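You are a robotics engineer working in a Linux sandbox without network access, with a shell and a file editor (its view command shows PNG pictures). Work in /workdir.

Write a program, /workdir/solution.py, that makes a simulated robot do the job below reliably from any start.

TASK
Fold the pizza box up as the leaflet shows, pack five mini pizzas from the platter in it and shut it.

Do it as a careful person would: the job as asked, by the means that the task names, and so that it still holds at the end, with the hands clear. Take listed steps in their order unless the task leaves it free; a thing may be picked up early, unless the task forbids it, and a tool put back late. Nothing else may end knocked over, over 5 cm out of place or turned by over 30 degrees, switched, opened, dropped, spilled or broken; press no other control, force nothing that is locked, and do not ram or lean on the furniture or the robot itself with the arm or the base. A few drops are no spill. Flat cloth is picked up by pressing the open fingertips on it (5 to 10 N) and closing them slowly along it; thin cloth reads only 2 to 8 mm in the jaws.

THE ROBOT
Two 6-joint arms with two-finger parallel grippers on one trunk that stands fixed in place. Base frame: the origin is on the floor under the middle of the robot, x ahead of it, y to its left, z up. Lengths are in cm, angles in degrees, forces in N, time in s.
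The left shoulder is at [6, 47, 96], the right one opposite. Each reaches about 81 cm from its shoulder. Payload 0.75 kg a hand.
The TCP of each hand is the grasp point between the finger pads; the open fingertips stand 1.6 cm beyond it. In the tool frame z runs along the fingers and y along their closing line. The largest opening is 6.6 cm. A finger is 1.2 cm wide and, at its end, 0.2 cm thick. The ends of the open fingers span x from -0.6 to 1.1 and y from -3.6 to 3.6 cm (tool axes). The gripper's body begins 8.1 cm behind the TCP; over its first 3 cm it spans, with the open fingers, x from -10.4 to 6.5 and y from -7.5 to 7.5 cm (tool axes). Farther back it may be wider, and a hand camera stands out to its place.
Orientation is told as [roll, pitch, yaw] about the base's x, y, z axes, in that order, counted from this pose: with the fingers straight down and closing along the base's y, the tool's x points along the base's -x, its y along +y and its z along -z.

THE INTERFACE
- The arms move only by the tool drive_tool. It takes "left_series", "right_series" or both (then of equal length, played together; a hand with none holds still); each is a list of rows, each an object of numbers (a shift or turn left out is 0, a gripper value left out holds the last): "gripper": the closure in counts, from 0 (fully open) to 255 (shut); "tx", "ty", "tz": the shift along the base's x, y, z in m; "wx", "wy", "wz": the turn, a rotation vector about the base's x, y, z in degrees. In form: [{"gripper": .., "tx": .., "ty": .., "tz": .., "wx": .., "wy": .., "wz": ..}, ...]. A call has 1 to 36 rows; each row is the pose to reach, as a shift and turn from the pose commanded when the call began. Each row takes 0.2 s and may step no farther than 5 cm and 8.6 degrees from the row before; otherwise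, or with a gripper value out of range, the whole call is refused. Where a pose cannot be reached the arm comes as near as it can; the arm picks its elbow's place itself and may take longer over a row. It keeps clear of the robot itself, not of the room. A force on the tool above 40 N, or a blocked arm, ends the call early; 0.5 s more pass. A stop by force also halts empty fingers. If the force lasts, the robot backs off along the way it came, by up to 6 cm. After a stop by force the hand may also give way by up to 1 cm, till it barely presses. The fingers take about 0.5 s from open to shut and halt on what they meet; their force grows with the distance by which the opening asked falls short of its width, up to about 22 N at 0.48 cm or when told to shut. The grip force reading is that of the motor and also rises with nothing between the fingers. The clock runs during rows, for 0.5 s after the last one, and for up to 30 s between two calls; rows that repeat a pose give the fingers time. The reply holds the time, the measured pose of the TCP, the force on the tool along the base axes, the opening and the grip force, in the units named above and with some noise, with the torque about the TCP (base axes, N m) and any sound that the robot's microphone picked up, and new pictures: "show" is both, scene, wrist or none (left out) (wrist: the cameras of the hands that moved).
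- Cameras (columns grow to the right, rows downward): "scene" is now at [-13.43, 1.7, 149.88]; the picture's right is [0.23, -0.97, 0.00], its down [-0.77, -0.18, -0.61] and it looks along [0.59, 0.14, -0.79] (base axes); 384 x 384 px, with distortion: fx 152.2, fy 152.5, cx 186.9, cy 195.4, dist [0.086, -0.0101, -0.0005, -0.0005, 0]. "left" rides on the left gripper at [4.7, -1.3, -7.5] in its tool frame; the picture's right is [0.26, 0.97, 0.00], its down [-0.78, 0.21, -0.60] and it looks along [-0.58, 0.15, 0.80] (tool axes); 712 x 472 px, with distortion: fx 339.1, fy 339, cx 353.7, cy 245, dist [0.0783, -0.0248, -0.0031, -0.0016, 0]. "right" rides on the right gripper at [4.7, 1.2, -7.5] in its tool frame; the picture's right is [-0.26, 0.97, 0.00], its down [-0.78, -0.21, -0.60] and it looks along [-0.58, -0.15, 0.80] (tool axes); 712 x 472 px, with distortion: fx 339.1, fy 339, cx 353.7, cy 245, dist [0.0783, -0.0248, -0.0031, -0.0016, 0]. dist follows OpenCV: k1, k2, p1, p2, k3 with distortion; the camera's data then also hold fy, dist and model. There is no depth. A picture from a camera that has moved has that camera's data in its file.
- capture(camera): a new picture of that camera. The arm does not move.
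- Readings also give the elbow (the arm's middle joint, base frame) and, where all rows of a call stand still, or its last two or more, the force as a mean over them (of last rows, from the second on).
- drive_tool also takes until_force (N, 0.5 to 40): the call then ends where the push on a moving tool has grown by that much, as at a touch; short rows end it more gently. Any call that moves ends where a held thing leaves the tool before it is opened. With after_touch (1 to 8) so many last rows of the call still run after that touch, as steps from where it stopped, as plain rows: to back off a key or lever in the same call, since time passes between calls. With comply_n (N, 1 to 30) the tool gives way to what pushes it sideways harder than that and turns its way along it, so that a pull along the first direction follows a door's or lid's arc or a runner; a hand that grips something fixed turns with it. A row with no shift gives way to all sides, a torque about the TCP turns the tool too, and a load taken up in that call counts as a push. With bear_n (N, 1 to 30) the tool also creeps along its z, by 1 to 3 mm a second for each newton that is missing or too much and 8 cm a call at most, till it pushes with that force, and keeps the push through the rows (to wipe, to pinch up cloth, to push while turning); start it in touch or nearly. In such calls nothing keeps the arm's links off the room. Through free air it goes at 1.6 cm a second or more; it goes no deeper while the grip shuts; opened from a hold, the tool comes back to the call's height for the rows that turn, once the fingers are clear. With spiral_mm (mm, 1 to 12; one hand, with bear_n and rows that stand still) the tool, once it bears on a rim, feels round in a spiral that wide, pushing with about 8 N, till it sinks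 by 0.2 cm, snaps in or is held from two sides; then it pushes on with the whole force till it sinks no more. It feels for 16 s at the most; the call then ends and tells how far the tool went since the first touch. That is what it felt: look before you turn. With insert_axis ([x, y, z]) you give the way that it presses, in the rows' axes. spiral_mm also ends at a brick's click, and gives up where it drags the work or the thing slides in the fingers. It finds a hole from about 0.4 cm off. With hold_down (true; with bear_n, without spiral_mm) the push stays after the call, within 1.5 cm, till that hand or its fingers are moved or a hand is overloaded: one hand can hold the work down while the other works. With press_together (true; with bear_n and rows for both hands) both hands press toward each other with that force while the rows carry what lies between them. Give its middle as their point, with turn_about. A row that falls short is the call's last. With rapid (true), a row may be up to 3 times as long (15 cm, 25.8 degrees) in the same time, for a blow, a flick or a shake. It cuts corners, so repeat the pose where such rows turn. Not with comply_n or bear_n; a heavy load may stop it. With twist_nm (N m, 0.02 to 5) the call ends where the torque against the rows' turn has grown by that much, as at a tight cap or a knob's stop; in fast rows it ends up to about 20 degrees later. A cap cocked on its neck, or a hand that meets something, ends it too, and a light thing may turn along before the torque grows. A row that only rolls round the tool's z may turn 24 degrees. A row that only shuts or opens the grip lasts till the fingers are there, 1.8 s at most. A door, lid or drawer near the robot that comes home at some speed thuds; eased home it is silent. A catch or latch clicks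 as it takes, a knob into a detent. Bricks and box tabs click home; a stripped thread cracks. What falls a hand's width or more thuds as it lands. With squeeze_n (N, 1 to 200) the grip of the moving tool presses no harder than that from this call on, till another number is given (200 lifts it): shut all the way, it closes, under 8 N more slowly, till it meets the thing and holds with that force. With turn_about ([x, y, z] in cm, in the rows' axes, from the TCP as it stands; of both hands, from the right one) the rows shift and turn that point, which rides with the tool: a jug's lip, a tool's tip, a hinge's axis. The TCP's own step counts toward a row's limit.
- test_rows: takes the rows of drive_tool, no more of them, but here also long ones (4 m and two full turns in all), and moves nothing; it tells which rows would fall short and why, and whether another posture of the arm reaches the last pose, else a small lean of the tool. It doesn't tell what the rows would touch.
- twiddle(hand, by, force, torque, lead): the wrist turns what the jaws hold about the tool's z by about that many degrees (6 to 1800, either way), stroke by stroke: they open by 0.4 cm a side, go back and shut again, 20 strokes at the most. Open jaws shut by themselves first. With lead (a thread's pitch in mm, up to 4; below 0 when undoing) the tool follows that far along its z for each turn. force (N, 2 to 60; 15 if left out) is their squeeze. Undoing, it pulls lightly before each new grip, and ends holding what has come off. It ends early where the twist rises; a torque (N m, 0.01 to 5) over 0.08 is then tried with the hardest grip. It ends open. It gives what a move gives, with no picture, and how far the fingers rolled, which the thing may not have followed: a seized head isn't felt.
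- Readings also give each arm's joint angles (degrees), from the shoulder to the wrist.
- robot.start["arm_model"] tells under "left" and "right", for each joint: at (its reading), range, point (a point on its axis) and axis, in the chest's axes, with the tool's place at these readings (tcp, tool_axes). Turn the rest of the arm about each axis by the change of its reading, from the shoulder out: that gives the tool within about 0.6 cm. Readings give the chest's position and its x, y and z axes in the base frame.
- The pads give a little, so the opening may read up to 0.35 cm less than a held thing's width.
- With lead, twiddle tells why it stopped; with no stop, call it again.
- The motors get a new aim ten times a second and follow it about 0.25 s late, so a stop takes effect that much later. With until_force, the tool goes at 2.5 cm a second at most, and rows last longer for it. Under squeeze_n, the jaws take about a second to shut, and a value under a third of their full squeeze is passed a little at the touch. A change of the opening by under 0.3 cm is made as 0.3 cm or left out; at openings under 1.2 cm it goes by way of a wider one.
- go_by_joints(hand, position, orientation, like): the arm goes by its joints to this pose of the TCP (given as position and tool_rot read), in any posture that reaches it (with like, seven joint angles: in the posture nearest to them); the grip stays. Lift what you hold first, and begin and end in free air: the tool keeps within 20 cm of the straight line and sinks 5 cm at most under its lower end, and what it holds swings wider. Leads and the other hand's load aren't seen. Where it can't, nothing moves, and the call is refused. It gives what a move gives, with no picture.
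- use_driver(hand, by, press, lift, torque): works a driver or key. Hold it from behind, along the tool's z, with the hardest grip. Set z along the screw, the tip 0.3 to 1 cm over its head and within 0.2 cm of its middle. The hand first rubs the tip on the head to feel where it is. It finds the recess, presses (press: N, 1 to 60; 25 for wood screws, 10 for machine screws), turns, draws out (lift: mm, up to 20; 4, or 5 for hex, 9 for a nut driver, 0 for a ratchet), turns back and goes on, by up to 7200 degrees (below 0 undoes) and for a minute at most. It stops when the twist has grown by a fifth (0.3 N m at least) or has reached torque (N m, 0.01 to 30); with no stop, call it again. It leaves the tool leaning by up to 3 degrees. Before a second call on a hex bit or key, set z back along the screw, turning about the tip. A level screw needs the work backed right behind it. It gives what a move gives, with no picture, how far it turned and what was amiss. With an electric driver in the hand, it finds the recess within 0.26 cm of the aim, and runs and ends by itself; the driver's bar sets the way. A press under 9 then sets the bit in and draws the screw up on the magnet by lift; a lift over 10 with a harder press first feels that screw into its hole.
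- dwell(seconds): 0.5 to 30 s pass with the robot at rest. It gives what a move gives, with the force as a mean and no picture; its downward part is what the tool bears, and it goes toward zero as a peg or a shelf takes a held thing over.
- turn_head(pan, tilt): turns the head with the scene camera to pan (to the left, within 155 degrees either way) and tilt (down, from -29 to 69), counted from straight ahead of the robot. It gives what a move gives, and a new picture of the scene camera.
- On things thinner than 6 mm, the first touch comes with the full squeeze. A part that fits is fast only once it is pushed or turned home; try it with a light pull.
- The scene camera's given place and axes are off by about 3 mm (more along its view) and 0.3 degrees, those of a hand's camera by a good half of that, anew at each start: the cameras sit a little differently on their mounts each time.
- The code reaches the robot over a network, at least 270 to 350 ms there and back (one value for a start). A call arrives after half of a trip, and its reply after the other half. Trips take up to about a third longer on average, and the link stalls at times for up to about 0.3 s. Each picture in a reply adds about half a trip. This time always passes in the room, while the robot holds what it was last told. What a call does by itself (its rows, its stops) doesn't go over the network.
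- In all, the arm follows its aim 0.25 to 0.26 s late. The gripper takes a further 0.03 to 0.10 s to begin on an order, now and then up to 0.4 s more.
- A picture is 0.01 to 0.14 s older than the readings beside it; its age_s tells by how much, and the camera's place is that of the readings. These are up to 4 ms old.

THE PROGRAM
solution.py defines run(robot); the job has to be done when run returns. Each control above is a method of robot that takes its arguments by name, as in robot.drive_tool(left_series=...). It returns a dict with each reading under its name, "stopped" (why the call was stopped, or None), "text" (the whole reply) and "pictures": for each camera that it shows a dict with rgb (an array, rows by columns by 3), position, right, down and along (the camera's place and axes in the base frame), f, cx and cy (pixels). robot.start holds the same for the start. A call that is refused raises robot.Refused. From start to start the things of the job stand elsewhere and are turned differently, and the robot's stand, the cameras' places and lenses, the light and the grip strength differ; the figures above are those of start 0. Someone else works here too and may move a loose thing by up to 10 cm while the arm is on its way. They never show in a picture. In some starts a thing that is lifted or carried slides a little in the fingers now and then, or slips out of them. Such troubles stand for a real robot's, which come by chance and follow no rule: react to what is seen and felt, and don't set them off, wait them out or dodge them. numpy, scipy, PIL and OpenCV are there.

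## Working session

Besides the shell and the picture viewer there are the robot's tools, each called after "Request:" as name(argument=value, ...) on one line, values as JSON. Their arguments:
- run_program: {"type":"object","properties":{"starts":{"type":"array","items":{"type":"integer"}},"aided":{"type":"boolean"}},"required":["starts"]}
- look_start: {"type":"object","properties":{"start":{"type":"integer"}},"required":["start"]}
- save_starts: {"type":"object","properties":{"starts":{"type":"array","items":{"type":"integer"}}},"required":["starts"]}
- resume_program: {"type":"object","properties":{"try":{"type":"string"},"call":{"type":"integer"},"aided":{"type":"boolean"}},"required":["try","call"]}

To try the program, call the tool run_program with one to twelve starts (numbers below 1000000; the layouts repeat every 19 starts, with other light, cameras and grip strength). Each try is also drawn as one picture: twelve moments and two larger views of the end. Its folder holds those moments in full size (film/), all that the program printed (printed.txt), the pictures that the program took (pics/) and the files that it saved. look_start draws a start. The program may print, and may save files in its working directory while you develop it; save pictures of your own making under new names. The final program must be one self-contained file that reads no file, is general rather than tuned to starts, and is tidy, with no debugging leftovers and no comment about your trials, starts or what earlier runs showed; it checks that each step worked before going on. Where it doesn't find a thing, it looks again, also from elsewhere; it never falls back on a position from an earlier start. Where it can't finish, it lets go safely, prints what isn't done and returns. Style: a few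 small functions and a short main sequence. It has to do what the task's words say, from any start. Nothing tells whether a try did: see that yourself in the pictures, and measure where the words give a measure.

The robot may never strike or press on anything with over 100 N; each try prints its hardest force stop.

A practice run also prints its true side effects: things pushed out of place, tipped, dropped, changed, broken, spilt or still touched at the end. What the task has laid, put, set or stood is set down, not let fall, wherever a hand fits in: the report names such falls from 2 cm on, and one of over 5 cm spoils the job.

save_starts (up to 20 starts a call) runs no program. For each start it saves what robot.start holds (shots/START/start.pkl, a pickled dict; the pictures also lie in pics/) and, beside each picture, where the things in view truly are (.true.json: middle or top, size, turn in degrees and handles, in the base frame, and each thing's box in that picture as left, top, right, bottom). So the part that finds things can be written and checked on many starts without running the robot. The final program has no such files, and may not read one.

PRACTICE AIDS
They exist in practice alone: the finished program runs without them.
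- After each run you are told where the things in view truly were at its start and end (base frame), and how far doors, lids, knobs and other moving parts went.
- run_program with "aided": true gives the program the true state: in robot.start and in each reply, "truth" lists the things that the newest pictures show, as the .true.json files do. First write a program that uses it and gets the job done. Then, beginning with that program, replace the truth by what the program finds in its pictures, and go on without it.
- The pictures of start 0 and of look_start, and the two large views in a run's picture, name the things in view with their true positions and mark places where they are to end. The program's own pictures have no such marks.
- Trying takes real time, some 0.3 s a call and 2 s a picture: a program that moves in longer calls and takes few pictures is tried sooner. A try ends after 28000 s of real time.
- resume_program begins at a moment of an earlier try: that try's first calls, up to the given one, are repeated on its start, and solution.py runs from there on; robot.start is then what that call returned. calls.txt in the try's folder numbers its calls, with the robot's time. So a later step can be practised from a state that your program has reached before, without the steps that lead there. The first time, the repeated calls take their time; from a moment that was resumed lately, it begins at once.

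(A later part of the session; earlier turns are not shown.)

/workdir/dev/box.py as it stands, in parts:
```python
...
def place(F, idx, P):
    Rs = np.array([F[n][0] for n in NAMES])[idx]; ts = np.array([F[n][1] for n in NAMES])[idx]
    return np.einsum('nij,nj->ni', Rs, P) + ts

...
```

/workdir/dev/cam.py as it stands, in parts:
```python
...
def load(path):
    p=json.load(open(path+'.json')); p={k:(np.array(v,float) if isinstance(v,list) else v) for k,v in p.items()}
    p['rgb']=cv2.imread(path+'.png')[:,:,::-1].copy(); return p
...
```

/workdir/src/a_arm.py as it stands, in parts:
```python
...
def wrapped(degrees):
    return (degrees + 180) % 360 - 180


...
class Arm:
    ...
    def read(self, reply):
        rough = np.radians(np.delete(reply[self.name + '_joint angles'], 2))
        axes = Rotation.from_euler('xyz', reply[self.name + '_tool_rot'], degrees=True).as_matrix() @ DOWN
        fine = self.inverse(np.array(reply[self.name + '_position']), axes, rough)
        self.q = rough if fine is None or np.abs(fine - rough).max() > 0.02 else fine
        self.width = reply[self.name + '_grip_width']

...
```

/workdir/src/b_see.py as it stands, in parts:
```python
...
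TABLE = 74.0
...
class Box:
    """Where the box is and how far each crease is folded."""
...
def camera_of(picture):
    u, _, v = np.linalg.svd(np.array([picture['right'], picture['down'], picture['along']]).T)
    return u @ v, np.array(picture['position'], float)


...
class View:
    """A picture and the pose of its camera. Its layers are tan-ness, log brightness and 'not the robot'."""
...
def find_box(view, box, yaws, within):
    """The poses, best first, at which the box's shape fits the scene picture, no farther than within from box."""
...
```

```bash
cd /workdir/dev; cat prim.py
```

```text
def wall_frame(d, th):
    t = np.radians(th); d = v3(d)
    return d * np.cos(t) + UP * np.sin(t), d * np.sin(t) - UP * np.cos(t)
def stroke(D, a, name, h, d, e, Ln, gamma, top, beta=5, pre=6, k0=1.0, stops=(), far=None):
    box = D.upd(); h, d3 = np.array([*h, 0.15]), v3(d); th0 = max(D.ang(name), 0)
    if far: Rf, tf = frames(D.angles())[far[0]]; x = Rf @ np.array([*far[1], 0.0]) + tf - h; th0 = max(np.degrees(np.arctan2(x[2], x @ d3)), 0)
    R, k = orient(box, d, e, -beta, gamma); a.side = k; G = 6.6; pt = padtip(G, k, gamma)
    P = lambda p, f=(0, 0, 0): put(box, p, R, pt, G) + Fb(box, f)
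    r, o = wall_frame(d, th0); e0 = min((h + r * Ln + o * 0.15)[2] - (-0.0 if th0 < 3 else 0.05), 1.2)
    def tip(th):
        r, o = wall_frame(d, th); eng = np.interp(th, [50, 85], [e0, 1.2])
        return h + r * Ln + o * 0.15 - eng * (UP + d3 * np.tan(np.radians(beta)) if th < 90 - beta else r)
    def force(th):
        r, o = wall_frame(d, th)
        return -r * np.interp(th, [35, 70], [pre, 0]) - o * k0 * np.interp(th - th0, [0, 15, 145], [0, 3.5, 10])
    a0 = tip(th0) + d3 * 0.7; dn = -UP * (7 if th0 < 3 else 0)
    D.fly({a: P(a0 * [1, 1, 0] + UP * 7)[:3]}, 'above')
    if th0 < 3:
        t0, f0 = tip(th0), force(th0)
        D.go(a, [P(a0 + UP), P(a0), P(a0 - UP * 0.2), P(t0 - UP * 0.2), P(t0 - UP * 0.2, f0)] + [P(t0 + UP * z, f0) for z in np.linspace(-0.2, 0.6, 9)], 'engage'); th0 = np.degrees(0.6 / Ln)
    else: D.go(a, [P(a0 + UP), P(a0), P(tip(th0)), P(tip(th0), force(th0)), P(tip(th0), force(th0))], 'engage')
    for t in (*stops, top):
        path = [P(tip(th), force(th)) for th in np.linspace(th0 if t == (*stops, top)[0] else was, t, int((t - (th0 if t == (*stops, top)[0] else was)) / 8) + 2)[1:]]; was = t
        D.go(a, path + path[-1:], 'push %d' % t)
    r, o = wall_frame(d, top); rest = max(0.56 * (top - 12), 0)
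    back = [P(tip(th) + wall_frame(d, th)[1] * 0.3) for th in np.linspace(top, max(rest - 10, 60), 5)[1:]] if top > 75 else [P(tip(top) + d3 * 2.5)]
    D.go(a, back + [(back[-1][0] + UP * 5, R, G)], 'back', 1.5)
def ear(D, a, s, m, gamma, top=145, beta=0, stops=()):
    box = D.upd(); k_ = '-+'[s > 0]; name = 'fb'[m > 0] + 'ear' + k_; d = (s, 0)
    r, o = wall_frame(d, D.ang('side' + k_)); e = np.array([0, m, 0.0]); h = np.array([s * 9.65, m * 9.83, 0.15]) + r * 2.7
    R, k = orient(box, d, (0, -m), -beta, gamma); a.side = -k
    def pose(psi, off=0.0, rho=3.9, dz=0.0):
        t = np.radians(psi); n = e * np.sin(t) + o * np.cos(t)
        p = h + (e * np.cos(t) - o * np.sin(t)) * rho + n * (0.15 + off + np.interp(psi, [0, 60, 90, 140], [0.9, 0.8, 0.5, 0.25]))
        gap = np.clip((h - p) @ o + 0.7, 0, 6.6)
        return put(box, p + UP * dz, R, np.array([0.3, -k * gap / 2, 1.6]), gap)
    psi0 = D.ang(name)
    D.fly({a: pose(psi0, 1.0, dz=5)}, 'above')
    D.go(a, [pose(psi0, 1.0)], 'down'); was = psi0
    for t in (*stops, top):
        path = [pose(x) for x in np.linspace(was, t, int((t - was) / 10) + 2)]; was = t
        D.go(a, path + path[-1:] * 2, 'ear %d' % t)
    D.go(a, [pose(x, 0.3) for x in np.linspace(top, top / 2 - 5, 5)[1:]] + [pose(top / 2 - 5, 0.5, dz=5)], 'back', 1.5)
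def unhold(D, a, u=0, v=None):
    p, R = a.pose(a.goal); D.go(a, [(p, R, None), (p + UP * 8, R, None)], 'unhold', 2)


def roll(D, a, gamma, way, beta=27, u=0.0, approach=True, fmax=24):
    box = D.upd(); A = D.angles(); al0, ps0 = A.get('front', 0), A.get('top', 0) + A.get('inner', 0)
    def pose(al, ps, beta, off=0.0, dz=0.0, gap=None, f=0.0):
        top = min(max(ps / 2, ps - 12), 90); Rf, tf = frames(dict(front=al, top=top, inner=ps - top))['inner']
        p = Rf @ np.array([u, -19.2, -0.15 - off]) + tf; R, k = orient(box, (0, -1), (1, 0), -beta, gamma); a.side = -k
        o = wall_frame((0, -1), al)[1]
        g = np.clip((0.25 - (p - [0, -10.16, 0.15]) @ o) / np.sin(np.radians(al + beta)), 4.4 if ps < 91 else 0, 6.6) if gap is None else gap
        return put(box, p + UP * dz, R, padtip(g, -k, gamma), g) + Fb(box, Rf[:, 2] * f)
    if approach:
        D.fly({a: pose(al0, ps0, beta, 1.8, 4)[:3]}, 'above')
        D.go(a, [pose(al0, ps0, beta, 1.8), pose(al0, ps0, beta, 0.5)] + [pose(al, ps0, beta, 0.4, f=2) for al in np.linspace(al0, way[0][0], 4)], 'wall up')
    for al, ps, b in way:
        D.go(a, [pose(al, ps, b, np.interp(ps, [0, 100], [0.3, 0]), f=5 if ps < 140 else 0)], 'roll %d %d' % (al, ps), 0.6)
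        if a.force[2] > fmax: return False
    if ps < 180: return True
    p = pose(90, 180, 0, gap=1.0)
    D.go(a, [p[:2] + (0.0,)] * 4, 'squeeze')
    D.go(a, [p[:2] + (3.0,)] * 3, 'open')
    D.go(a, [(p[0] + UP * 7, p[1], 3.0)], 'up', 1.5, show='both')
    return True

def grasp(D, a, s, v, gamma, th=93, press=6):
    box = D.upd(); R, k = orient(box, (s, 0), (0, -1), th - 90, gamma); a.side = 0
    P = lambda du, z, g, f=0: put(box, [s * (9.65 + du), v, z], R, np.array([0.3, 0, 1.6]), g) + Fb(box, [0, 0, -f])
    D.fly({a: P(0.8, 8, 5.0)[:3]}, 'above')
    D.go(a, [P(0.8, 1.3, 5.0), P(0.4, 1.3, 3.0), P(0.1, 1.3, 1.5), P(-0.05, 1.3, 0.0), P(-0.05, 1.3, 0.0), P(-0.05, 1.3, 0.0), P(-0.05, 1.3, 0.0, press)], 'grasp')
def ungrasp(D, a, s):
    p, R = a.pose(a.goal); out = rz(D.box[3]) @ np.array([s * 0.8, 0, 0])
    D.go(a, [(p, R, 0.0), (p, R, 2.0), (p + out, R, 5.0), (p + out, R, 5.0), (p + out + UP * 7, R, 5.0)], 'ungrasp', 1.5)

def tuck(D, a, gamma, steps, u=0.0):
    box = D.box
    for z, beta, g, kw in steps:
        R, k = orient(box, (0, -1), (1, 0), -beta, gamma); a.side = -k
        p = put(box, [u, -10.31 + (5 - z) * np.tan(np.radians(min(beta, 0))), z], R, padtip(g if g else a.width + 0.1, k, gamma), g)
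        D.go(a, [p] * 2, 'tuck %.1f %d %.1f' % (z, beta, g), 0.4, 3, **kw)

def curl(D, a, name, h, d, e, Ln, gam, phi1, sq=12, press=16, shut=(), th0=None, stops=()):
    box = D.upd(); th0 = np.radians(max(D.ang(name), 0) if th0 is None else th0); d3 = v3(d)
    ain = 6.1 - Ln * np.cos(th0) - 0.15 * np.sin(th0); phi0 = -2.5
    off = (Ln * np.cos(th0) + ain) * np.sin(np.radians(2.5)) + Ln * np.sin(th0) - 0.3
    c = np.array([*h, 0.3]) - d3 * ain
    def pose(phi, gap, cmd, z=0.0, f=0.0):
        R, k = orient(box, d, e, phi, gam); a.side = k
        return put(box, c + UP * z - d3 * 0.1, R, low(R, gap, -k), cmd) + Fb(box, -f * UP - d3 * 2 * (f > 0 and cmd < 6.5))
    def span(phi):
        f = np.radians(phi); dl = np.arcsin(min((off + ain * np.sin(f) + 0.25) / Ln, 0.87))
        return Ln * np.cos(dl) + 0.15 * np.sin(dl) + ain * np.cos(f) - 0.15 * np.sin(f) - 0.1
    D.fly({a: pose(phi0, 6.55, 6.6, 7)[:3]}, 'above')
    D.go(a, [pose(phi0, 6.55, 6.6, 1), pose(phi0, 6.55, 6.6), pose(phi0, 6.55, 6.6, 0, press)], 'down')
    P = lambda phi: pose(phi, span(phi), span(phi) - 0.7, 0, press)
    D.go(a, [P(phi0)] * 4, 'squeeze', squeeze_n=sq); was = phi0
    for t in (*stops, phi1):
        D.go(a, [P(x) for x in np.linspace(was, t, int((t - was) / 3) + 2)[1:]], 'curl %d' % t); was = t
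    g = span(phi1)
    for phi, g1 in shut:
        n = int((g - g1) / 0.35) + 2
        D.go(a, [pose(x, y, y - 0.3, 0, press) for x, y in zip(np.linspace(was, phi, n), np.linspace(g, g1, n))], 'shut %d %.1f' % (phi, g1), squeeze_n=200); was, g = phi, g1
    D.go(a, [pose(was, x, x, 0, 6) for x in np.linspace(g, 6.55, int((6.55 - g) / 0.9) + 2)[1:]] + [pose(was, 6.55, 6.6, 0.5), pose(was, 6.55, 6.6, 4)], 'open', squeeze_n=200)
    print('   rest', name, D.ang(name))

def curl(D, a, name, h, d, e, Ln, gam, top=178, phimax=36, sq=9, press=28, th0=None, every=6, ff=5):
    box = D.upd(); th0 = np.radians(max(D.ang(name), 0) if th0 is None else th0); d3 = v3(d)
    face = lambda r, th: r * np.array([np.cos(th), np.sin(th)]) + 0.15 * np.array([np.sin(th), -np.cos(th)]) - [0, 0.15]
    E = face(Ln, th0); ain = min(6.15 - E[0], Ln + 0.5); E[0] += ain; fm = np.radians(phimax)
    phi0 = max(np.radians(-2.5), np.arctan2(E[1], E[0]) - np.arcsin(min(max(Ln - ain * np.sin(fm), 0.8) / np.hypot(*E), 1)))
    off = E[1] * np.cos(phi0) - E[0] * np.sin(phi0); way = []; r = None
    for th in np.arange(th0, np.radians(top) + 0.01, np.radians(5)):
        if r is None:
            E = face(Ln, th) + [ain, 0]; phi = max([np.arctan2(E[1], E[0]) - np.arcsin(min(off / np.hypot(*E), 1))] + [w[0] for w in way])
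            if phi > fm:
                phi = fm
                if th - phi < np.radians(58): break
            gap = E @ [np.cos(phi), np.sin(phi)]
            if th - phi > np.pi / 2: r = ain * np.sin(phi)
        if r is not None:
            P = face(r, th) + [ain, 0]; phi, gap = np.arctan2(P[1], P[0]), np.hypot(*P)
            if (face(Ln, th) + [ain, 0]) @ [np.cos(phi), np.sin(phi)] < 0.3: break
        way.append((phi, gap, np.degrees(th)))
    c = np.array([*h, 0.3]) - d3 * ain
    def pose(phi, gap, cmd, z=0.0, f=0.0, g=0.0):
        R, k = orient(box, d, e, np.degrees(phi), gam); a.side = k
        return put(box, c + UP * z - d3 * 0.1, R, low(R, gap, -k), cmd) + Fb(box, -f * UP - d3 * g)
    print('   plan a %.1f off %.1f phi0 %.0f r %s end %.0f' % (ain, off, np.degrees(phi0), r, way[-1][2]))
    D.fly({a: pose(phi0, 6.55, 6.6, 7)[:3]}, 'above')
    D.go(a, [pose(phi0, 6.55, 6.6, 1), pose(phi0, 6.55, 6.6), pose(phi0, 6.55, 6.6, 0, press)], 'down')
    P = lambda phi, gap, th: pose(phi, gap - 0.1, gap - 0.45, 0, press, ff)
    D.go(a, [P(*way[0])] * 3, 'squeeze', squeeze_n=sq)
    for i in range(1, len(way), every):
        part = way[i:i + every]
        D.go(a, [P(*w) for w in part], 'curl th%.0f phi%.0f g%.1f' % (part[-1][2], np.degrees(part[-1][0]), part[-1][1]), squeeze_n=sq if part[0][2] - np.degrees(part[0][0]) < 50 else 200)
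    phi, g = way[-1][:2]; f1 = max(phi, np.radians(22)) if r else phi
    D.go(a, [pose(x, y, y, 0, 6) for x, y in zip(np.linspace(phi, f1, 5), np.linspace(g, 6.55, 5))] + [pose(f1, 6.55, 6.6, 0.5), pose(f1, 6.55, 6.6, 4)], 'open', squeeze_n=200)
    print('   rest', name, D.ang(name))

def lid_pt(tau, P, b=None):
    b = min(tau, 78) if b is None else b
    Rf, tf = frames(dict(back=b, lid=tau - b))['lid']; return Rf @ np.array(P, float) + tf
def raise_lid(D, a, s=-1, top=85):
    box = D.upd(); a.side = 0
    def P(tau, g, dz=0.0):
        R, k = orient(box, (s, 0), (0, 1), 0, np.interp(tau, [20, 85], [0, 28]), flip=True)
        return put(box, lid_pt(tau, [s * 9.15, 27, 2.2], tau) + UP * dz, R, np.array([0.3, 0, 1.0]), g)
    D.fly({a: P(0, 3.5, 6)}, 'above')
    D.go(a, [P(0, 3.5), P(0, 0), P(0, 0), P(0, 0), P(0, 0), P(0, 0)], 'grip', squeeze_n=10)
    for t0, t1 in ((0, 30), (30, 60), (60, top)):
        D.go(a, [P(t, 0) for t in np.linspace(t0, t1, 5)[1:]], 'raise %d' % t1, 1.5)
    D.go(a, [P(t, 0) for t in np.linspace(top, 0.5 * top - 5, 6)[1:]], 'ease', 1.5)
    p, R, _ = P(0.5 * top - 5, 0)
    D.go(a, [(p, R, 3.0)] * 3 + [(p + rz(box[3]) @ np.array([0, -5, 6]), R, 3.0)], 'let go', 1.5, squeeze_n=200)
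def swing_lid(D, a, taus, gam=10, u=0.0, approach=True, t0=None):
    box = D.box
    def P(tau, out=0.0, dz=0.0):
        R, k = orient(box, (0, 1), (1, 0), np.interp(tau, [80, 140], [-5, 28]), gam); a.side = k
        b = min(tau, 78) + np.interp(tau, [168, 180], [0, 12])
        C = lid_pt(tau, [u, 34.45, -0.15], b); r, o = wall_frame((0, 1), tau)
        p = C - 1.5 * (UP if tau < 90 else r)
        return put(box, p + np.array([0, out, dz]), R, padtip(6.6, k, gam), 6.6)
    was = D.ang('back') + D.ang('lid') if t0 is None else t0
    if approach:
        D.fly({a: P(was, 1.5, 6)}, 'above'); D.go(a, [P(was, 1.5), P(was)], 'behind', 1.5)
    for t in taus:
        D.go(a, [P(x) for x in np.linspace(was, t, int(abs(t - was) / 5) + 2)[1:]], 'swing %d' % t, 1.5); was = t
def swing_lid(D, a, taus, approach=True, t0=None, u=0.0, f=0):
    box = D.box; R = tool(np.degrees(box[3]) - 75, 40); a.side = 0
    def P(tau, out=0.0, dz=0.0):
        b = min(tau, 86) + np.interp(tau, [168, 180], [0, 4])
        p = lid_pt(tau, [u, np.interp(tau, [60, 120], [32.8, 31]), -0.2], b)
        return put(box, p + np.array([0, out, dz]), R, np.array([np.interp(tau, [100, 140], [-0.2, 0.8]), 0, 1.6]), 0.0) + Fb(box, [0, 0, -f])
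    was = D.ang('back') + D.ang('lid') if t0 is None else t0
    if approach:
        D.fly({a: P(was, 5, 4)[:3]}, 'above'); D.go(a, [P(was, 4, -1.5), P(was, 0.5, -1)], 'behind', 1.5)
    for t in taus:
        D.go(a, [P(x) for x in np.linspace(was, t, int(abs(t - was) / 5) + 2)[1:]], 'swing %d' % t, 1.5); was = t
def pack(D, a, spots, sq=4.5):
    P = sorted([t['centre'] for t in D.rig.take(D.robot.capture(camera='scene'))['truth'] if t['name'] == 'mini pizza'], key=lambda c: -c[1]); a.side = 0
    for c, (u, v, tilt) in zip(P, spots):
        c = np.array(c) + (D.box0 - D.t0)[:3] * [1, 1, 0]; c[2] = D.box[2] + 1.2 + 0.75; d = c - shoulder(a.name)
        R = tool(np.degrees(np.arctan2(d[1], d[0])) + 20, tilt); pt = np.array([0.3, 0, 1.35]); p = c - R @ pt
        D.fly({a: (p + UP * 9, R, 6.6)}, 'above')
        D.go(a, [(p + UP * 2, R, 6.6), (p, R, 6.6), (p, R, 6.6)], 'down', 1.5)
        D.go(a, [(p, R, 0.0)] * 6, 'grip', squeeze_n=sq)
        D.go(a, [(p + UP * 9, R, 0.0)], 'lift', 1.5)
        R = tool(np.degrees(D.upd()[3]) + 82, tilt); p = W(D.box, [u, v, 0.3 + 0.75]) - R @ pt
        D.fly({a: (p + UP * 9, R, 0.0)}, 'carry')
        D.go(a, [(p + UP * 1, R, 0.0), (p, R, 0.0), (p, R, 0.0)], 'set', 1.5)
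        D.go(a, [(p, R, 6.1)] * 3 + [(p + UP * 9, R, 6.1)], 'release', 1.5)
    print([(np.round(Bx(tbox(D.rig.last)[0], np.array(t['centre'])), 1), t['tilt']) for t in D.rig.last['truth'] if t['name'] == 'mini pizza'])
def close(D, L, Rr, f=8):
    box = D.upd(); Rh = tool(np.degrees(box[3]) + 85, 42, 0); Rr.side = 0
    D.fly({Rr: at(box, [0, -9.9, 10], Rh)}, 'above')
    D.go(Rr, [at(box, [0, -9.9, 5.8], Rh), at(box, [0, -9.9, 5.1], Rh), at(box, [0, -9.9, 5.1], Rh) + Fb(box, [0, 0, -10])], 'hold')
    swing_lid(D, L, (70, 100, 115, 130, 140))
    tip = lambda v, z: put(box, [0, v, z], Rh, np.array([-0.2, 0, 1.6]), 0.0)
    D.go(Rr, [at(box, [0, -9.9, 5.8], Rh), tip(-14, 7)], 'unhold', 2, show='both'); D.mark('half'); D.upd()
    swing_lid(D, L, (150, 158), approach=False, t0=140); D.upd()
    D.go(Rr, [tip(-14, 9.6), tip(-8.7, 9.6)], 'tuck', 1.0)
    R = tool(np.degrees(box[3]) - 75, 40)
    for tau, z in ((163, 7.9), (168, 6.2), (172, 6.2)):
        p = put(box, lid_pt(tau, [0, 31, -0.2], 86), R, np.array([0.8, 0, 1.6]), 0.0)
        D.rig.play({L: line(L, [p], 0.4), Rr: line(Rr, [tip(-8.7, z)], 0.4)}); D.rep('both %d' % tau)
    D.go(Rr, [tip(-14, 7), tip(-20, 9)[:2] + (6.6,)], 'out', 2, show='wrist')
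    swing_lid(D, L, (176, 180), approach=False, t0=172)
    swing_lid(D, L, (180,), approach=False, t0=180, f=f)
    D.up(L, 2); D.up(L, 8)
    D.rig.take(D.robot.dwell(seconds=10)); D.rep('dwell', ''); D.rig.take(D.robot.capture(camera='right')); D.rig.take(D.robot.capture(camera='scene')); D.rep('end', '')
def drag(D, a, uv, goal, tilt=20, f=12, daz=0):
    box = D.upd().copy(); goal = np.array([goal[0], goal[1], box[2], np.radians(goal[2])]); a.side = 0
    az = (np.degrees(np.arctan2(*(W(box, [*uv, 0]) - shoulder(a.name))[1::-1]) - box[3] + np.arctan2(*(W(goal, [*uv, 0]) - shoulder(a.name))[1::-1]) - goal[3])) / 2 + daz
    P = lambda b, z: at(b, [*uv, z], tool(az + np.degrees(b[3]), tilt), 6.6)
    D.fly({a: P(box, 8)}, 'above')
    D.go(a, [P(box, 1), P(box, 0.3), P(box, 0.3) + ([0, 0, -f],)], 'press')
    d = unit((goal - box)[:3])
    D.go(a, [P(box + (goal - box) * s, 0.3) + (d * 0.3 * f * (s < 1) - UP * f,) for s in np.linspace(0, 1, 9)[1:]] + [P(goal, 0.3) + (-UP * f,)] * 2, 'drag', 1.2)
    D.go(a, [P(goal, 0.3), P(goal, 1), P(goal, 9)], 'up', 2); print('goal', goal, 'is', D.upd())
def close(D, L, Rr, b=2.5):
    box = D.upd(); Rh = tool(np.degrees(box[3]) + 85, 42, 0); Rr.side = 0
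    D.fly({Rr: at(box, [0, -9.9, 10], Rh)}, 'above')
    D.go(Rr, [at(box, [0, -9.9, 5.8], Rh), at(box, [0, -9.9, 5.1], Rh), at(box, [0, -9.9, 5.1], Rh) + Fb(box, [0, 0, -10])], 'hold')
    swing_lid(D, L, (70, 100, 130))
    D.go(Rr, [at(box, [0, -9.9, 5.8], Rh), at(box, [0, -18, 7], Rh), at(box, [0, -20, 12], Rh)], 'unhold', 2); D.upd()
    swing_lid(D, L, (158,), approach=False, t0=130); D.upd(); D.mark('half')
def tuck_flap(D, L, Rr, b=2.5, a=2.8, tau0=158):
    box = D.upd(); th0 = D.ang('flap')
    def V(tau, th, off=0.0, f=0.0, a=a):
        F = frames(dict(back=88, lid=tau - 88, flap=th))
        B = F['flap'][0] @ np.array([0, 34.3 + b, -0.15 - off]) + F['flap'][1]
        g = 5.5; R, k = orient(box, (0, 1), (1, 0), 40, 3); Rr.side = -k
        return put(box, B, R, padtip(g, -k, 3), g) + Fb(box, [0, f, 0])
    p = V(tau0, th0, 0.5)
    D.fly({Rr: (p[0] - p[1][:, 2] * 5, p[1], p[2])}, 'before')
    D.go(Rr, [p, V(tau0, th0, 0), V(tau0, th0 + 10, 0)], 'take')
    R = tool(np.degrees(box[3]) - 80, 8); S = lambda v, z, f=0: put(box, [0, v, z], R, np.array([-0.25, 0, 1.6]), 0.0) + Fb(box, [0, -f, 0])
    p, Rl = L.pose(L.goal); D.go(L, [(p + rz(box[3]) @ np.array([0, 3, 3.]), Rl, 0.0)], 'off', 1.5); D.upd()
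    D.fly({L: S(15, 10)[:3]}, 'behind'); D.go(L, [S(12, 3.6), S(10.5, 3.6)], 'stop', show='both')
    for tau, th, f in ((160, 75, 1), (161, 88, 2), (162, 100, 3), (166, 102, 3), (170, 102, 3), (173, 100, 3)):
        D.rig.play({Rr: line(Rr, [V(tau, th, f=f)] * 2, 0.3, 2), L: line(L, [S(10.5, 3.6, f)] * 2, 0.3)}); D.rep('tuck %d %d' % (tau, th))
    D.rig.take(D.robot.capture(camera='right'))
    p = V(173, 75); D.rig.play({Rr: line(Rr, [p, p], 0.3, 2), L: line(L, [S(10.5, 3.6)] * 2, 0.3)}); D.rep('ease')
    D.go(Rr, [(p[0] + rz(box[3]) @ np.array([0, -3, 5]), p[1], p[2])], 'off', 1.5); D.upd()
    Rh = tool(np.degrees(box[3]) + 70, 30, 0); Rr.side = 0
    D.fly({Rr: at(box, [0, -7, 12], Rh)}, 'above')
    D.go(Rr, [at(box, [0, -7, 5.1], Rh), at(box, [0, -7, 5.1], Rh) + Fb(box, [0, 0, -5])], 'press', 0.5)
    D.up(Rr, 8); D.go(L, [S(13, 4), S(14, 12)], 'away', 1.5)
    for _ in range(2): D.rig.take(D.robot.dwell(seconds=20)); D.rig.take(D.robot.capture(camera='scene')); D.rep('dwell', '')
```

```bash
cd /workdir/dev; cat devlib.py; cat body.py logrobot.py rd.py t_scene.py build.sh show.sh; sed -n 95,148p arm.py
```

```text
np.set_printoptions(precision=2, suppress=True, linewidth=200)
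SHORT = {'left side': 'side-', 'right side': 'side+', 'left front ear': 'fear-', 'right front ear': 'fear+', 'left back ear': 'bear-', 'right back ear': 'bear+',
         'front wall': 'front', 'wall top': 'top', 'inner wall': 'inner', 'back wall': 'back', 'lid': 'lid', 'lid flap': 'flap', 'left lid wing': 'wing-', 'right lid wing': 'wing+'}
def tangles(r): return {SHORT[t['name'][10:]]: t['now'] for t in r.get('truth') or [] if t['name'][10:] in SHORT}
def tbox(r):
    T = {t['name']: t for t in r.get('truth') or []}
    if 'pizza box' not in T: return None
    b = T['pizza box']
    return np.array([*b['centre'][:2], b['centre'][2] - 0.1, np.radians(b['yaw'])]), b['tilt']
def W(box, p): return box[:3] + rz(box[3]) @ np.array(p, float)
def Bx(box, p): return rz(box[3]).T @ (p - box[:3])
def report(rig, box, tag=''):
    r = rig.last; tb = tbox(r); s = tag + ' |'
    for a in rig.arms.values():
        p, R = a.pose(); g, Rg = a.pose(a.goal); tip = np.array([0.3, 0, 1.6])
        s += ' %s tip %s err %s F %s w %.1f|' % (a.name[0], Bx(box, p + R @ tip), Bx(box, p + R @ tip) - Bx(box, g + Rg @ tip), np.round(a.force), a.width)
    if tb: s += ' box %s %.0f t%s' % (Bx(box, tb[0][:3]), np.degrees(tb[0][3] - box[3]), tb[1])
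    print(rig.robot.n - 1, s, {k: round(v) for k, v in tangles(r).items() if abs(v) > 0.6}, r.get('sound') or '', flush=True)
def devcal(rig, box):
    L, Rr = rig.arms['left'], rig.arms['right']; shots = []
    for a, s in ((L, 1), (Rr, -1)): rig.sync(a, [30, 32 * s, 102], R0)
    for a, s in ((L, 1), (Rr, -1)):
        for u, v, z, tilt, roll in ((0, 14, 19, 15, 0), (6, 8, 14, 10, 60), (-6, 6, 14, 20, -50), (3, 2, 9, 35, 15), (2, 10, 12, 5, 110), (-3, 10, 16, 25, -20)):
            p = W(box, [u, v * s, z]); d = p - shoulder(a.name)
            for extra in (0, 10, 20, 30):
                q = a.solve(p, tool(np.degrees(np.arctan2(d[1], d[0])), tilt + extra, roll * s))
                if inlim(q) and q[2] > 0.5: break
            else: continue
            plan = swing(a, q); r = rig.play({a: plan + plan[-1:]}, show='wrist'); learn(a)
            pic = r['pictures'][a.name]; Rc, tc = a.camera(pic, a.q); B = rz(box[3])
            R, t, _, info = fit(pic, B.T @ Rc, B.T @ (tc - box[:3]), {})
            if info['good'] > 40: shots.append((a, a.q.copy(), pic, R, t, weight(info['cov'])))
        rig.play({a: swing(a, a.solve(np.array([30, 28 * s, 98.]), tool(-40 * s, 10)))})
    box, res = calibrate(rig, shots, box)
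    print('box', box, np.degrees(box[3]), 'res', np.sqrt((res ** 2).mean(1)))
    for a in (L, Rr): print(np.degrees(a.cal[:6]), a.cal[6:9], np.degrees(a.cal[9:]), a.soft[:, 1:3].ravel())
    return box
def save(rig, box, name):
    pickle.dump((box, {h: dict(vars(a)) for h, a in rig.arms.items()}), open(name, 'wb'))
def low(R, gap=0.0, side=0):
    """Tool point of the lowest corner of the tip(s)."""
    ys = [s * (gap / 2 + t) for s in ((-1, 1) if side == 0 else (side,)) for t in (0, 0.25)]
    P = np.array([(x, y, 1.6) for x in (-0.2, 0.8) for y in ys]); z = P @ R[2]
    return P[z < z.min() + 0.03].mean(0)
def at(box, p, R, gap=0.0, side=0): return W(box, p) - R @ low(R, gap, side), R, gap
def report(rig, box, tag='', hands='lr'):
    r = rig.last; tb = tbox(r); s = tag + ' |'
    for a in rig.arms.values():
        if a.name[0] not in hands: continue
        p, R = a.pose(); g, Rg = a.pose(a.goal); tip = low(Rg, a.width, getattr(a, 'side', 0))
        s += ' %s %s e%s F%s w%.1f/%.0f|' % (a.name[0], Bx(box, p + R @ tip), Bx(box, p + R @ tip) - Bx(box, g + Rg @ tip), np.round(rz(box[3]).T @ a.force).astype(int), a.width, r.get(a.name + '_finger_force', 0))
    if tb: s += ' box %s %.0f t%s' % (np.round(Bx(box, tb[0][:3]), 1), np.degrees(tb[0][3] - box[3]), tb[1])
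    snd = [l for l in r['text'].split('\n') if 'sound' in l or 'click' in l]
    print(rig.robot.n - 1, s, ' '.join('%s:%.0f' % (k, v) for k, v in sorted(tangles(r).items()) if abs(v) > 0.6), *snd, flush=True)
def restore(rig, path):
    box, st = pickle.load(open(path, 'rb'))
    for h, a in rig.arms.items(): vars(a).update(st[h])
    return box
def unit(v): v = np.array(v, float); return v / np.linalg.norm(v)
def padtool(box, d, e, beta, gamma, flip=False):
    """Pads facing along d (box frame), ramp by beta, leaning along e by gamma. Returns R and the side of the pushing finger."""
    d, e, up = np.array([*d, 0.0]), np.array([*e, 0.0]), np.array([0, 0, 1.0]); b, g = np.radians([beta, gamma])
    n = d * np.cos(b) + up * np.sin(b); z = np.cos(g) * (d * np.sin(b) - up * np.cos(b)) + np.sin(g) * e
    s = 1 if (np.cross(n, z) @ e < 0) != flip else -1
    return rz(box[3]) @ np.array([np.cross(s * n, z), s * n, z]).T, -s

UP = np.array([0, 0, 1.0])
def v3(d): return np.array([d[0], d[1], 0.0])
def orient(box, d, e, phi, gamma, flip=False):
    """closing line along d (outward) raised by phi; fingers leaning along e by gamma, camera underneath. Returns R, side of outer finger."""
    d, e = v3(d), v3(e); f, g = np.radians([phi, gamma])
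    n = d * np.cos(f) + UP * np.sin(f); z = np.cos(g) * (d * np.sin(f) - UP * np.cos(f)) + np.sin(g) * e
    s = 1 if (np.cross(n, z) @ e < 0) != flip else -1
    return rz(box[3]) @ np.array([np.cross(s * n, z), s * n, z]).T, s
def padtip(gap, s, gamma): return np.array([0.3 + np.clip(gamma / 10, -0.5, 0.5), s * gap / 2, 1.6])
def put(box, p, R, pt, gap): return W(box, p) - R @ pt, R, gap
class Dev:
    def __init__(self, robot, limit, state=None):
        self.known = {}; self.robot = Log(robot, limit); self.rig = Rig(self.robot); self.L, self.R = self.rig.arms['left'], self.rig.arms['right']
        if state: self.box0, self.t0 = restore(self.rig, state)
        else:
            self.t0 = tbox(robot.start)[0]; self.box0 = devcal(self.rig, self.t0.copy()); self.rig.take(self.robot.capture(camera='scene'))
            save(self.rig, (self.box0, self.t0), 'state.pkl'); print('CAL DONE', self.robot.n - 1)
        self.box = self.box0.copy(); self.upd()
    def upd(self):
        tb = tbox(self.rig.last)
        if tb is not None: self.box[:] = self.box0 + (tb[0] - self.t0) * [1, 1, 0, 1]
        return self.box
    def ang(self, n): return self.angles().get(n, 0.0)
    def angles(self):
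        self.known.update(tangles(self.rig.last)); return self.known
    def rep(self, tag, hands='lr'):
        self.angles()
        d = apart(*[arm_balls(a.name, a.q + a.bias(a.q), a.width) for a in (self.L, self.R)])
        report(self.rig, self.box, tag + (' CLOSE %.1f' % d if d < 2 else ''), hands)
    def go(self, a, poses, tag, step=1.0, turn=5.0, **kw):
        r = self.rig.play({a: line(a, poses, step, turn)}, **kw); self.rep(tag, a.name[0]); return r
    def fly(self, moves, tag, **kw):
        for a in moves:
            if a.lost: self.rig.sync(a, *fk(a.name, a.goal + a.lead(a.goal)))
        r = self.rig.play({a: swing(a, self.must(a, p, R), g) for a, (p, R, g) in moves.items()}, **kw); self.rep(tag, ''.join(a.name[0] for a in moves)); return r
    def must(self, a, p, R):
        q = a.solve(p, R)
        if not inlim(q): raise Trouble('%s cannot reach %s' % (a.name, p))
        return q
    def azim(self, a, p):
        d = W(self.box, p) - shoulder(a.name); return np.degrees(np.arctan2(d[1], d[0]))
    def up(self, a, dz, gap=None):
        p, R = a.pose(a.goal); self.go(a, [(p + UP * dz, R, gap)], 'up', 1.5)
    def mark(self, name):
        save(self.rig, (self.box0, self.t0), name + '.pkl'); print('MARK', name, self.robot.n - 1, flush=True)
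def Fb(box, f): return (rz(box[3]) @ np.array(f, float),)
def hold(D, a, u, v, f, tilt=38, daz=10):
    box = D.box; Rh = tool(D.azim(a, [u, v, 0]) + daz * SIGN[a.name], tilt); a.side = 0
    D.fly({a: at(box, [u, v, 7], Rh)}, 'above')
    D.go(a, [at(box, [u, v, 1.0], Rh), at(box, [u, v, 0.3], Rh), at(box, [u, v, 0.3], Rh) + Fb(box, [0, 0, -f])], 'hold'); D.upd()
def lift(D, a, name, h, d, e, Ln, gamma, beta, pre, ths, release=True):
    box = D.upd(); h, d3 = np.array([*h, 0.15]), v3(d); F = lambda f: Fb(box, f)
    def arc(th):
        t = np.radians(th); return h + (d3 * np.cos(t) + UP * np.sin(t)) * Ln + (d3 * np.sin(t) - UP * np.cos(t)) * 0.15
    R, k = orient(box, d, e, -beta, gamma); a.side = k; G = 6.0; pt = padtip(G, k, gamma)
    P = lambda p, g=G: put(box, p, R, pt, g)
    D.fly({a: P(arc(0) + d3 * 0.6 + UP * 7)}, 'above')
    o = arc(0) + d3 * 0.55
    D.go(a, [P(o + UP), P(o), P(o) + F([0, 0, -3])], 'down')
    D.go(a, [P(arc(0)) + F(-d3 * pre - 3 * UP)] * 3, 'preload', 0.3)
    for th in ths:
        t = np.radians(th)
        D.go(a, [P(arc(th)) + F(-pre * (d3 * np.cos(t) + UP * np.sin(t) * 0.5))], 'arc %.0f' % th, 0.5)
        if th > 14 and D.ang(name) < 1.5: break
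    p, _ = a.pose(a.goal); B = rz(box[3])
    if release: D.go(a, [(p + B @ (d3 * 0.5 + UP * 0.5), R, G), (p + B @ (d3 * 2.5 + UP * 0.5), R, G), (p + B @ (d3 * 2.5 + UP * 4), R, G)], 'release')
    return D.ang(name) > 5
def pinch(D, a, name, h, d, e, Ln, gam, sq, press, phis):
    box = D.upd(); G = 6.5; c = np.array([*h, 0.3]) + v3(d) * (Ln + 0.45 - G)
    def pin(phi, G, z=0.0):
        R, k = orient(box, d, e, phi, gam); a.side = k
        return put(box, c + UP * z, R, padtip(G, -k, gam), G)
    D.fly({a: pin(-2.5, G, 6)}, 'pinch above')
    D.go(a, [pin(-2.5, G, 1), pin(-2.5, G), pin(-2.5, G) + Fb(box, [0, 0, -press])], 'pinch down')
    pp = lambda phi: pin(phi, 6.0)[:2] + (0.0,) + Fb(box, -press * UP - v3(d) * 3)
    D.go(a, [pp(-2.5)] * 3, 'pinch squeeze', squeeze_n=sq)
    for phi in phis:
        D.go(a, [pp(phi)], 'pinch %d' % phi, turn=3)
        if a.width < 3 or (phi > 8 and D.ang(name) < 1): break
    p, R = a.pose(a.goal); D.go(a, [(p, R, 6.6)] * 2 + [(p + UP * 5, R, 6.6)], 'open', squeeze_n=200)
    return D.ang(name) > 5

def sweep(D, a, name, h, d, e, Ln, gamma, top, beta=5, dwell=0, back=True):
    box = D.upd(); h, d3 = np.array([*h, 0.15]), v3(d)
    R, k = orient(box, d, e, -beta, gamma); a.side = k; G = 6.6; pt = padtip(G, k, gamma)
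    P = lambda p, g=G: put(box, p, R, pt, g)
    def arc(th):
        t = np.radians(th); o = d3 * np.sin(t) - UP * np.cos(t); r = d3 * np.cos(t) + UP * np.sin(t)
        return h + r * (Ln - 0.1) + o * 0.15 - UP * min(1.2, Ln * np.sin(t) - 0.15) if th < 85 else h + r * (Ln - 1.2) + o * 0.15
    th0 = D.ang(name); a0 = arc(min(th0, 80)) + d3 * 0.8; hi = a0 * [1, 1, 0] + UP * 8
    D.fly({a: P(hi)}, 'above')
    path = [P(a0)] + [P(arc(th)) for th in np.linspace(th0, top, int((top - th0) / 12) + 2)]
    D.go(a, path + path[-1:] * 2, 'push %d' % top)
    if dwell: D.rig.take(D.robot.dwell(seconds=dwell)); D.rep('dwell', '')
    if back: D.go(a, [P(arc(th) + (d3 * np.sin(np.radians(th)) - UP * np.cos(np.radians(th))) * 0.3) for th in np.linspace(top, 50, int((top - 50) / 15) + 2)[1:]] + [P(h + d3 * 4.5 + UP * 8)], 'back')
from kin import *
def hand_balls(h, gap):
    """The hand as balls (x, y, z, radius) in its tool frame."""
    s = SIGN[h]
    B = [(0.3, k * (gap / 2 + y), z, r) for k in (-1, 1) for y, z, r in ((0.15, 1.1, 0.55), (0.4, 0, 0.8), (0.7, -1.6, 1.15), (0.9, -3.6, 1.7), (0.7, -6.0, 2.3))]
    B += [(0, y, -9.5, 2.4) for y in (-5.8, -3, 0, 3, 5.8)] + [(0, 0, z, 3.3) for z in (-12.5, -16, -20)]
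    B += [(-8.0, 0, -11.3, 3.0), (-4.5, 0, -12.3, 1.6), (5.2, 1.2 * s, -8.3, 1.5), (3, 1.0 * s, -9.5, 1.3)]
    return np.array(B)
def arm_balls(h, q, gap):
    p, R, _, pt = chain(h, q); B = hand_balls(h, gap)
    fore = pt[3] + (pt[2] - pt[3]) * np.linspace(0.1, 1, 8)[:, None]
    return np.vstack([np.c_[p + B[:, :3] @ R.T, B[:, 3]], np.c_[fore, np.full(8, 3.0)]])
def apart(A, B):
    return (np.linalg.norm(A[:, None, :3] - B[None, :, :3], axis=2) - A[:, None, 3] - B[None, :, 3]).min()
import pickle, cv2, threading, os, time, sys
class Log:
    def __init__(self, robot, limit=3000):
        self.r = robot; self.Refused = robot.Refused; self.start = robot.start; self.f = open('log.pkl', 'wb'); self.n = 0
        self.note = {}; self.t0 = time.time(); self.idle = time.time(); self.limit = limit
        threading.Thread(target=self.watch, daemon=True).start()
        self.put('start', {}, robot.start)
    def watch(self):
        ev = threading.Event()
        while True:
            ev.wait(5)
            if (self.idle and time.time() - self.idle > 240) or time.time() - self.t0 > self.limit + 200:
                print('WATCHDOG', flush=True); os._exit(3)
    def put(self, name, kw, rep):
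        rep = dict(rep); rep.pop('text', None) if name == 'capture' else None
        rep['pictures'] = {c: {**p, 'rgb': cv2.imencode('.jpg', p['rgb'], [1, 97, 7, 0x111111])[1]} for c, p in (rep.get('pictures') or {}).items()}
        pickle.dump(dict(n=self.n, name=name, kw=kw, rep=rep, note=self.note, real=time.time() - self.t0), self.f); self.f.flush(); self.note = {}; self.n += 1
    def __getattr__(self, name):
        def call(**kw):
            if time.time() - self.t0 > self.limit: raise SystemExit('real-time limit')
            self.idle = None
            try: rep = getattr(self.r, name)(**kw)
            finally: self.idle = time.time()
            self.put(name, kw, rep); return rep
        return call
import pickle, cv2, glob, numpy as np
def rundir(n): return sorted(glob.glob(f"/workdir/runs/{int(n):03d}_*" if str(n).isdigit() else "/workdir/runs/" + n))[-1]
def readlog(n, pics=True):
    L = []
    with open(rundir(n) + '/log.pkl', 'rb') as f:
        while True:
            try: e = pickle.load(f)
            except (EOFError, pickle.UnpicklingError): break
            if pics:
                for p in e['rep']['pictures'].values(): p['rgb'] = cv2.imdecode(p['rgb'], 1)
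            L.append(e)
    return L
import sys,pickle,glob,json,time
exec(open('/workdir/src/a_arm.py').read()+open('/workdir/src/b_see.py').read())
for s in sorted(int(x.split('/')[-1]) for x in glob.glob('/workdir/shots/*')):
    p=pickle.load(open('/workdir/shots/%d/start.pkl'%s,'rb'))['pictures']['scene']; v=View(p,*camera_of(p)); t0=time.time()
    T=[t for f in glob.glob('/workdir/shots/%d/pics/*.true.json'%s) for t in json.load(open(f)) if t['name']=='pizza box'][0]
    B=find_box(v,Box([40,10,TABLE],0),range(-180,180,3),60)
    b=B[0] if B else None
    print(s,b and (np.round(b.place[:2]-T['centre'][:2],1),wrapped(b.yaw-T['yaw'])),len(B),'%.1f'%(time.time()-t0),end=' | ')
#!/bin/bash
cd /workdir/dev; cat kin.py body.py box.py track.py arm.py logrobot.py devlib.py "$@" | grep -v -E '^from (kin|box|track|arm) import' > ../solution.py; cd ..; python3 -c "import solution"
#!/bin/bash
cut -c1-220 /workdir/runs/$1*/printed.txt | sed -E "s/($2)[+-]?:-?[0-9]+ ?//g"
            i = j
            if i >= n: break
        return r

def line(a, poses, step=1.0, turn=5.0, start=None):
    """Rows through poses (p, R, gap or None), in straight lines."""
    q = a.goal if start is None else start; p0, R0_ = a.pose(q); plan = []; f0 = a.push
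    for p, R, gap, *f in poses:
        f = np.array(f[0], float) if f else np.zeros(3)
        w = rotvec(R @ R0_.T); n = max(1, int(np.ceil(max(np.linalg.norm(p - p0) / step, np.linalg.norm(f - f0) / 8, np.degrees(np.linalg.norm(w)) / turn) - 1e-3)))
        for k in range(1, n + 1):
            was, q = q, a.solve(p0 + (p - p0) * k / n, expm(w * k / n) @ R0_, q)
            if not inlim(q) or np.abs(q - was).max() > 0.5: raise Trouble('%s hand cannot reach %s' % (a.name, np.round(p)))
            plan.append((q, gap, f0 + (f - f0) * k / n))
        p0, R0_, f0 = p, R, f
    return plan

def swing(a, q1, gap=None, start=None):
    q0 = a.goal if start is None else start
    P = [fk(a.name, q0 + (q1 - q0) * s) for s in np.linspace(0, 1, 11)]
    d = max(max(np.linalg.norm(x[0] - y[0]) / 2.8, np.degrees(np.linalg.norm(rotvec(x[1] @ y[1].T))) / 6.0) for x, y in zip(P, P[1:]))
    n = max(1, int(np.ceil(d * 10)))
    return [(q0 + (q1 - q0) * k / n, gap, np.zeros(3)) for k in range(1, n + 1)]

def learn(a):
    """Refit how far the joints sag and stick, from a free move that has just ended."""
    a.seen.append((a.lead_parts(a.goal, a.way), ik(a.name, *a.cmd, a.goal) - a.q))
    for j in (1, 2):
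        A = np.array([s[0][:, j] for s in a.seen]) / np.radians(0.2); y = np.array([s[1][j] for s in a.seen]) / np.radians(0.2)
        a.soft[:, j] = np.linalg.solve(A.T @ A + np.eye(2) * 25, A.T @ y + 25)

def tool(az, tilt, roll=0.0):
    """Fingers leaning by tilt from straight down toward azimuth az; at roll 0 the camera is underneath."""
    return rz(np.radians(az)) @ ry(-np.radians(tilt)) @ rz(np.radians(roll)) @ R0

def calibrate(rig, shots, box):
    """shots: (arm, joints, picture, fitted R, fitted t, information). box: x, y, z, yaw."""
    from scipy.optimize import least_squares
    arms = list(rig.arms.values())
    sd = np.r_[np.radians([1, 1, 1, 2.5, 2.5, 2.5]), [0.2] * 3, np.radians([0.2] * 3), np.radians([0.1, 0.5])]
    def res(x):
        B = rz(x[3]); out = [(x[:4] - box) / [2, 2, 0.4, 0.1]]
        cal = {a: x[4 + 14 * i:18 + 14 * i] for i, a in enumerate(arms)}
        for a, q, pic, R, t, W in shots:
            Rc, tc = a.camera(pic, q, cal[a])
            out.append(W @ np.r_[rotvec(B.T @ Rc @ R.T), B.T @ (tc - x[:3]) - t])
        return np.concatenate(out + [cal[a] / sd for a in arms])
    s = least_squares(res, np.r_[box, np.zeros(28)], loss='soft_l1', f_scale=2.5, x_scale=np.r_[1, 1, 1, 0.02, sd, sd], max_nfev=25)
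    for i, a in enumerate(arms): a.cal = s.x[4 + 14 * i:18 + 14 * i]
    return s.x[:4], s.fun[4:-28].reshape(-1, 6)

def weight(cov):
    floor = np.diag(np.r_[[np.radians(0.08)] * 3, [0.04] * 3] ** 2)
    return np.linalg.cholesky(np.linalg.inv(cov[:6, :6] + floor)).T
```

```bash
cd /workdir/dev; cat > t_scene.py <<'E'
import sys,pickle,glob,json,time
exec(open('/workdir/src/a_arm.py').read()+open('/workdir/src/b_see.py').read())
def things(s):
    out=[]
    for f in glob.glob('/workdir/shots/%d/pics/*scene*.true.json'%s):
        d=json.load(open(f)); out+= d if isinstance(d,list) else d.get('things',d)
    return out
if __name__=='__main__':
  for s in sorted(int(x.split('/')[-1]) for x in glob.glob('/workdir/shots/*')):
    p=pickle.load(open('/workdir/shots/%d/start.pkl'%s,'rb'))['pictures']['scene']; v=View(p,*camera_of(p)); t0=time.time()
    T=[t for t in things(s) if t['name']=='pizza box'][0]
    B=find_box(v,Box([40,10,TABLE],0),range(-180,180,3),60)
    b=B[0] if B else None
    print(s,b and (np.round(b.place[:2]-T['centre'][:2],1),round(wrapped(b.yaw-T['yaw']),1)),len(B),'%.1f'%(time.time()-t0),end=' | ')
E
ls ../shots/12/pics; python3 -c "
import json;d=json.load(open('/workdir/shots/12/pics/000_scene.true.json'));print(type(d), list(d)[:10]); print(json.dumps(d)[:1500])"; python3 t_scene.py
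```

```text
000_left.json
000_left.png
000_left.true.json
000_right.json
000_right.png
000_right.true.json
000_scene.json
000_scene.png
000_scene.true.json
<class 'dict'> ['time_s', 'things']
{"time_s": 0.0, "things": [{"name": "pizza box", "centre": [40.1, 6.6, 74.1], "size": [19.3, 20.3, 0.3], "yaw": -1.0, "tilt": 0, "foot_top_z": [74.0, 74.3], "box": [146, 170, 181, 198]}, {"name": "mini pizza", "centre": [35.9, -25.5, 76.0], "size": [5.4, 5.3, 1.6], "yaw": -84.0, "tilt": 0, "foot_top_z": [75.2, 76.8], "box": [210, 177, 219, 186]}, {"name": "pizza box inside", "top": [40.1, 6.8, 74.3], "size": [16.6, 16.6], "yaw": -1.0}, {"name": "mini pizza", "centre": [43.7, -29.0, 76.0], "size": [5.4, 5.3, 1.6], "yaw": 136.0, "tilt": 0, "foot_top_z": [75.2, 76.8], "box": [213, 167, 222, 175]}, {"name": "mini pizza", "centre": [28.6, -31.5, 76.0], "size": [5.4, 5.3, 1.6], "yaw": -14.0, "tilt": 0, "foot_top_z": [75.2, 76.8], "box": [223, 186, 232, 195]}, {"name": "mini pizza", "centre": [44.2, -38.4, 76.0], "size": [5.4, 5.3, 1.6], "yaw": 66.0, "tilt": 0, "foot_top_z": [75.2, 76.8], "box": [227, 165, 235, 173]}, {"name": "mini pizza", "centre": [36.4, -35.0, 76.0], "size": [5.4, 5.3, 1.6], "yaw": -154.0, "tilt": 0, "foot_top_z": [75.2, 76.8], "box": [225, 175, 234, 183]}, {"name": "pizza box left front ear", "centre": [27.9, -5.9, 74.1], "handles": [[28.8, -8.2, 74.1]], "moves": "turns", "axis": [-1.0, 0.02, 0.0], "pivot": [27.9, -3.0, 74.1], "now": -0.0, "shut_open": [90.0, 0.0], "box": [180, 194, 191, 201]}, {"name": "pizza box left side", "centre": [28.1, 6.8, 74.1], "moves": "turns", "axis": [0.02, 1.0, 0.0], "pivot": [30.5, 6.8, 74.1], "now": 0.0, "shut_open": [90.0, 0.0]
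0 (array([ 0.8, -0.1]), -1.0) 120 0.8 | 1 (array([0.8, 0.2]), -1.0) 120 0.8 | 2 (array([ 0.2, -0.6]), -1.0) 111 0.8 | 3 (array([0.6, 0.9]), -1.0) 120 0.7 | 4 (array([ 0. , -0.1]), 0.0) 120 0.7 | 5 (array([0.8, 0.5]), -1.0) 120 0.7 | 6 (array([0.4, 0.3]), 0.0) 120 0.7 | 7 (array([0.3, 0.3]), 1.0) 108 0.7 | 8 (array([0.8, 0.2]), 0.0) 120 0.7 | 9 (array([ 0.5, -0.2]), 0.0) 120 0.7 | 10 (array([-0.8, -0.1]), -1.0) 120 0.7 | 11 (array([0.1, 0. ]), 0.0) 120 0.7 | 12 (array([ 0.9, -0.1]), -2.0) 120 0.7 | 13 (array([0.4, 0.2]), 0.0) 102 0.7 | 14 (array([0.5, 0.6]), -1.0) 120 0.8 | 15 (array([-0.1,  0. ]), -2.0) 120 0.8 | 16 (array([-0.3,  0. ]), 1.0) 112 0.7 | 17 (array([ 0.3, -0.8]), 1.0) 115 0.7 | 18 (array([ 0.6, -0.4]), 1.0) 120 0.7 | 19 (array([ 0.3, -0.1]), -1.0) 120 0.7 | 20 (array([0.8, 0.2]), 2.0) 119 0.7 | 21 (array([ 0.2, -0.1]), -1.0) 120 0.7 | 22 (array([ 0.6, -1.1]), -1.0) 120 0.7 | 23 (array([0.5, 0.4]), 0.0) 118 0.7 | 24 (array([-0.2, -0.5]), -1.0) 120 0.7 | 25 (array([-0.1,  0.3]), 0.0) 120 0.7 | 26 (array([-0.2, -0.2]), 1.0) 120 0.7 | 27 (array([ 0.3, -0.3]), 0.0) 120 0.7 | 28 (array([0. , 0.3]), 0.0) 120 0.8 | 29 (array([-0.3, -1.1]), -1.0) 120 0.8 | 30 (array([ 0.6, -0.5]), 0.0) 112 0.8 | 31 (array([ 0.9, -0.6]), 1.0) 120 0.8 | 32 (array([-0.1, -0.3]), 0.0) 105 0.8 | 33 (array([0. , 0.1]), 2.0) 120 0.8 | 34 (array([ 0.9, -0.5]), 1.0) 106 0.7 | 35 (array([0.2, 0.5]), 1.0) 120 0.8 | 36 (array([ 0.3, -0.3]), 1.0) 111 0.7 | 38 (array([-0.2, -0.1]), -1.0) 120 0.7 | 45 (array([0.8, 0.8]), -2.0) 93 0.7 | 
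```

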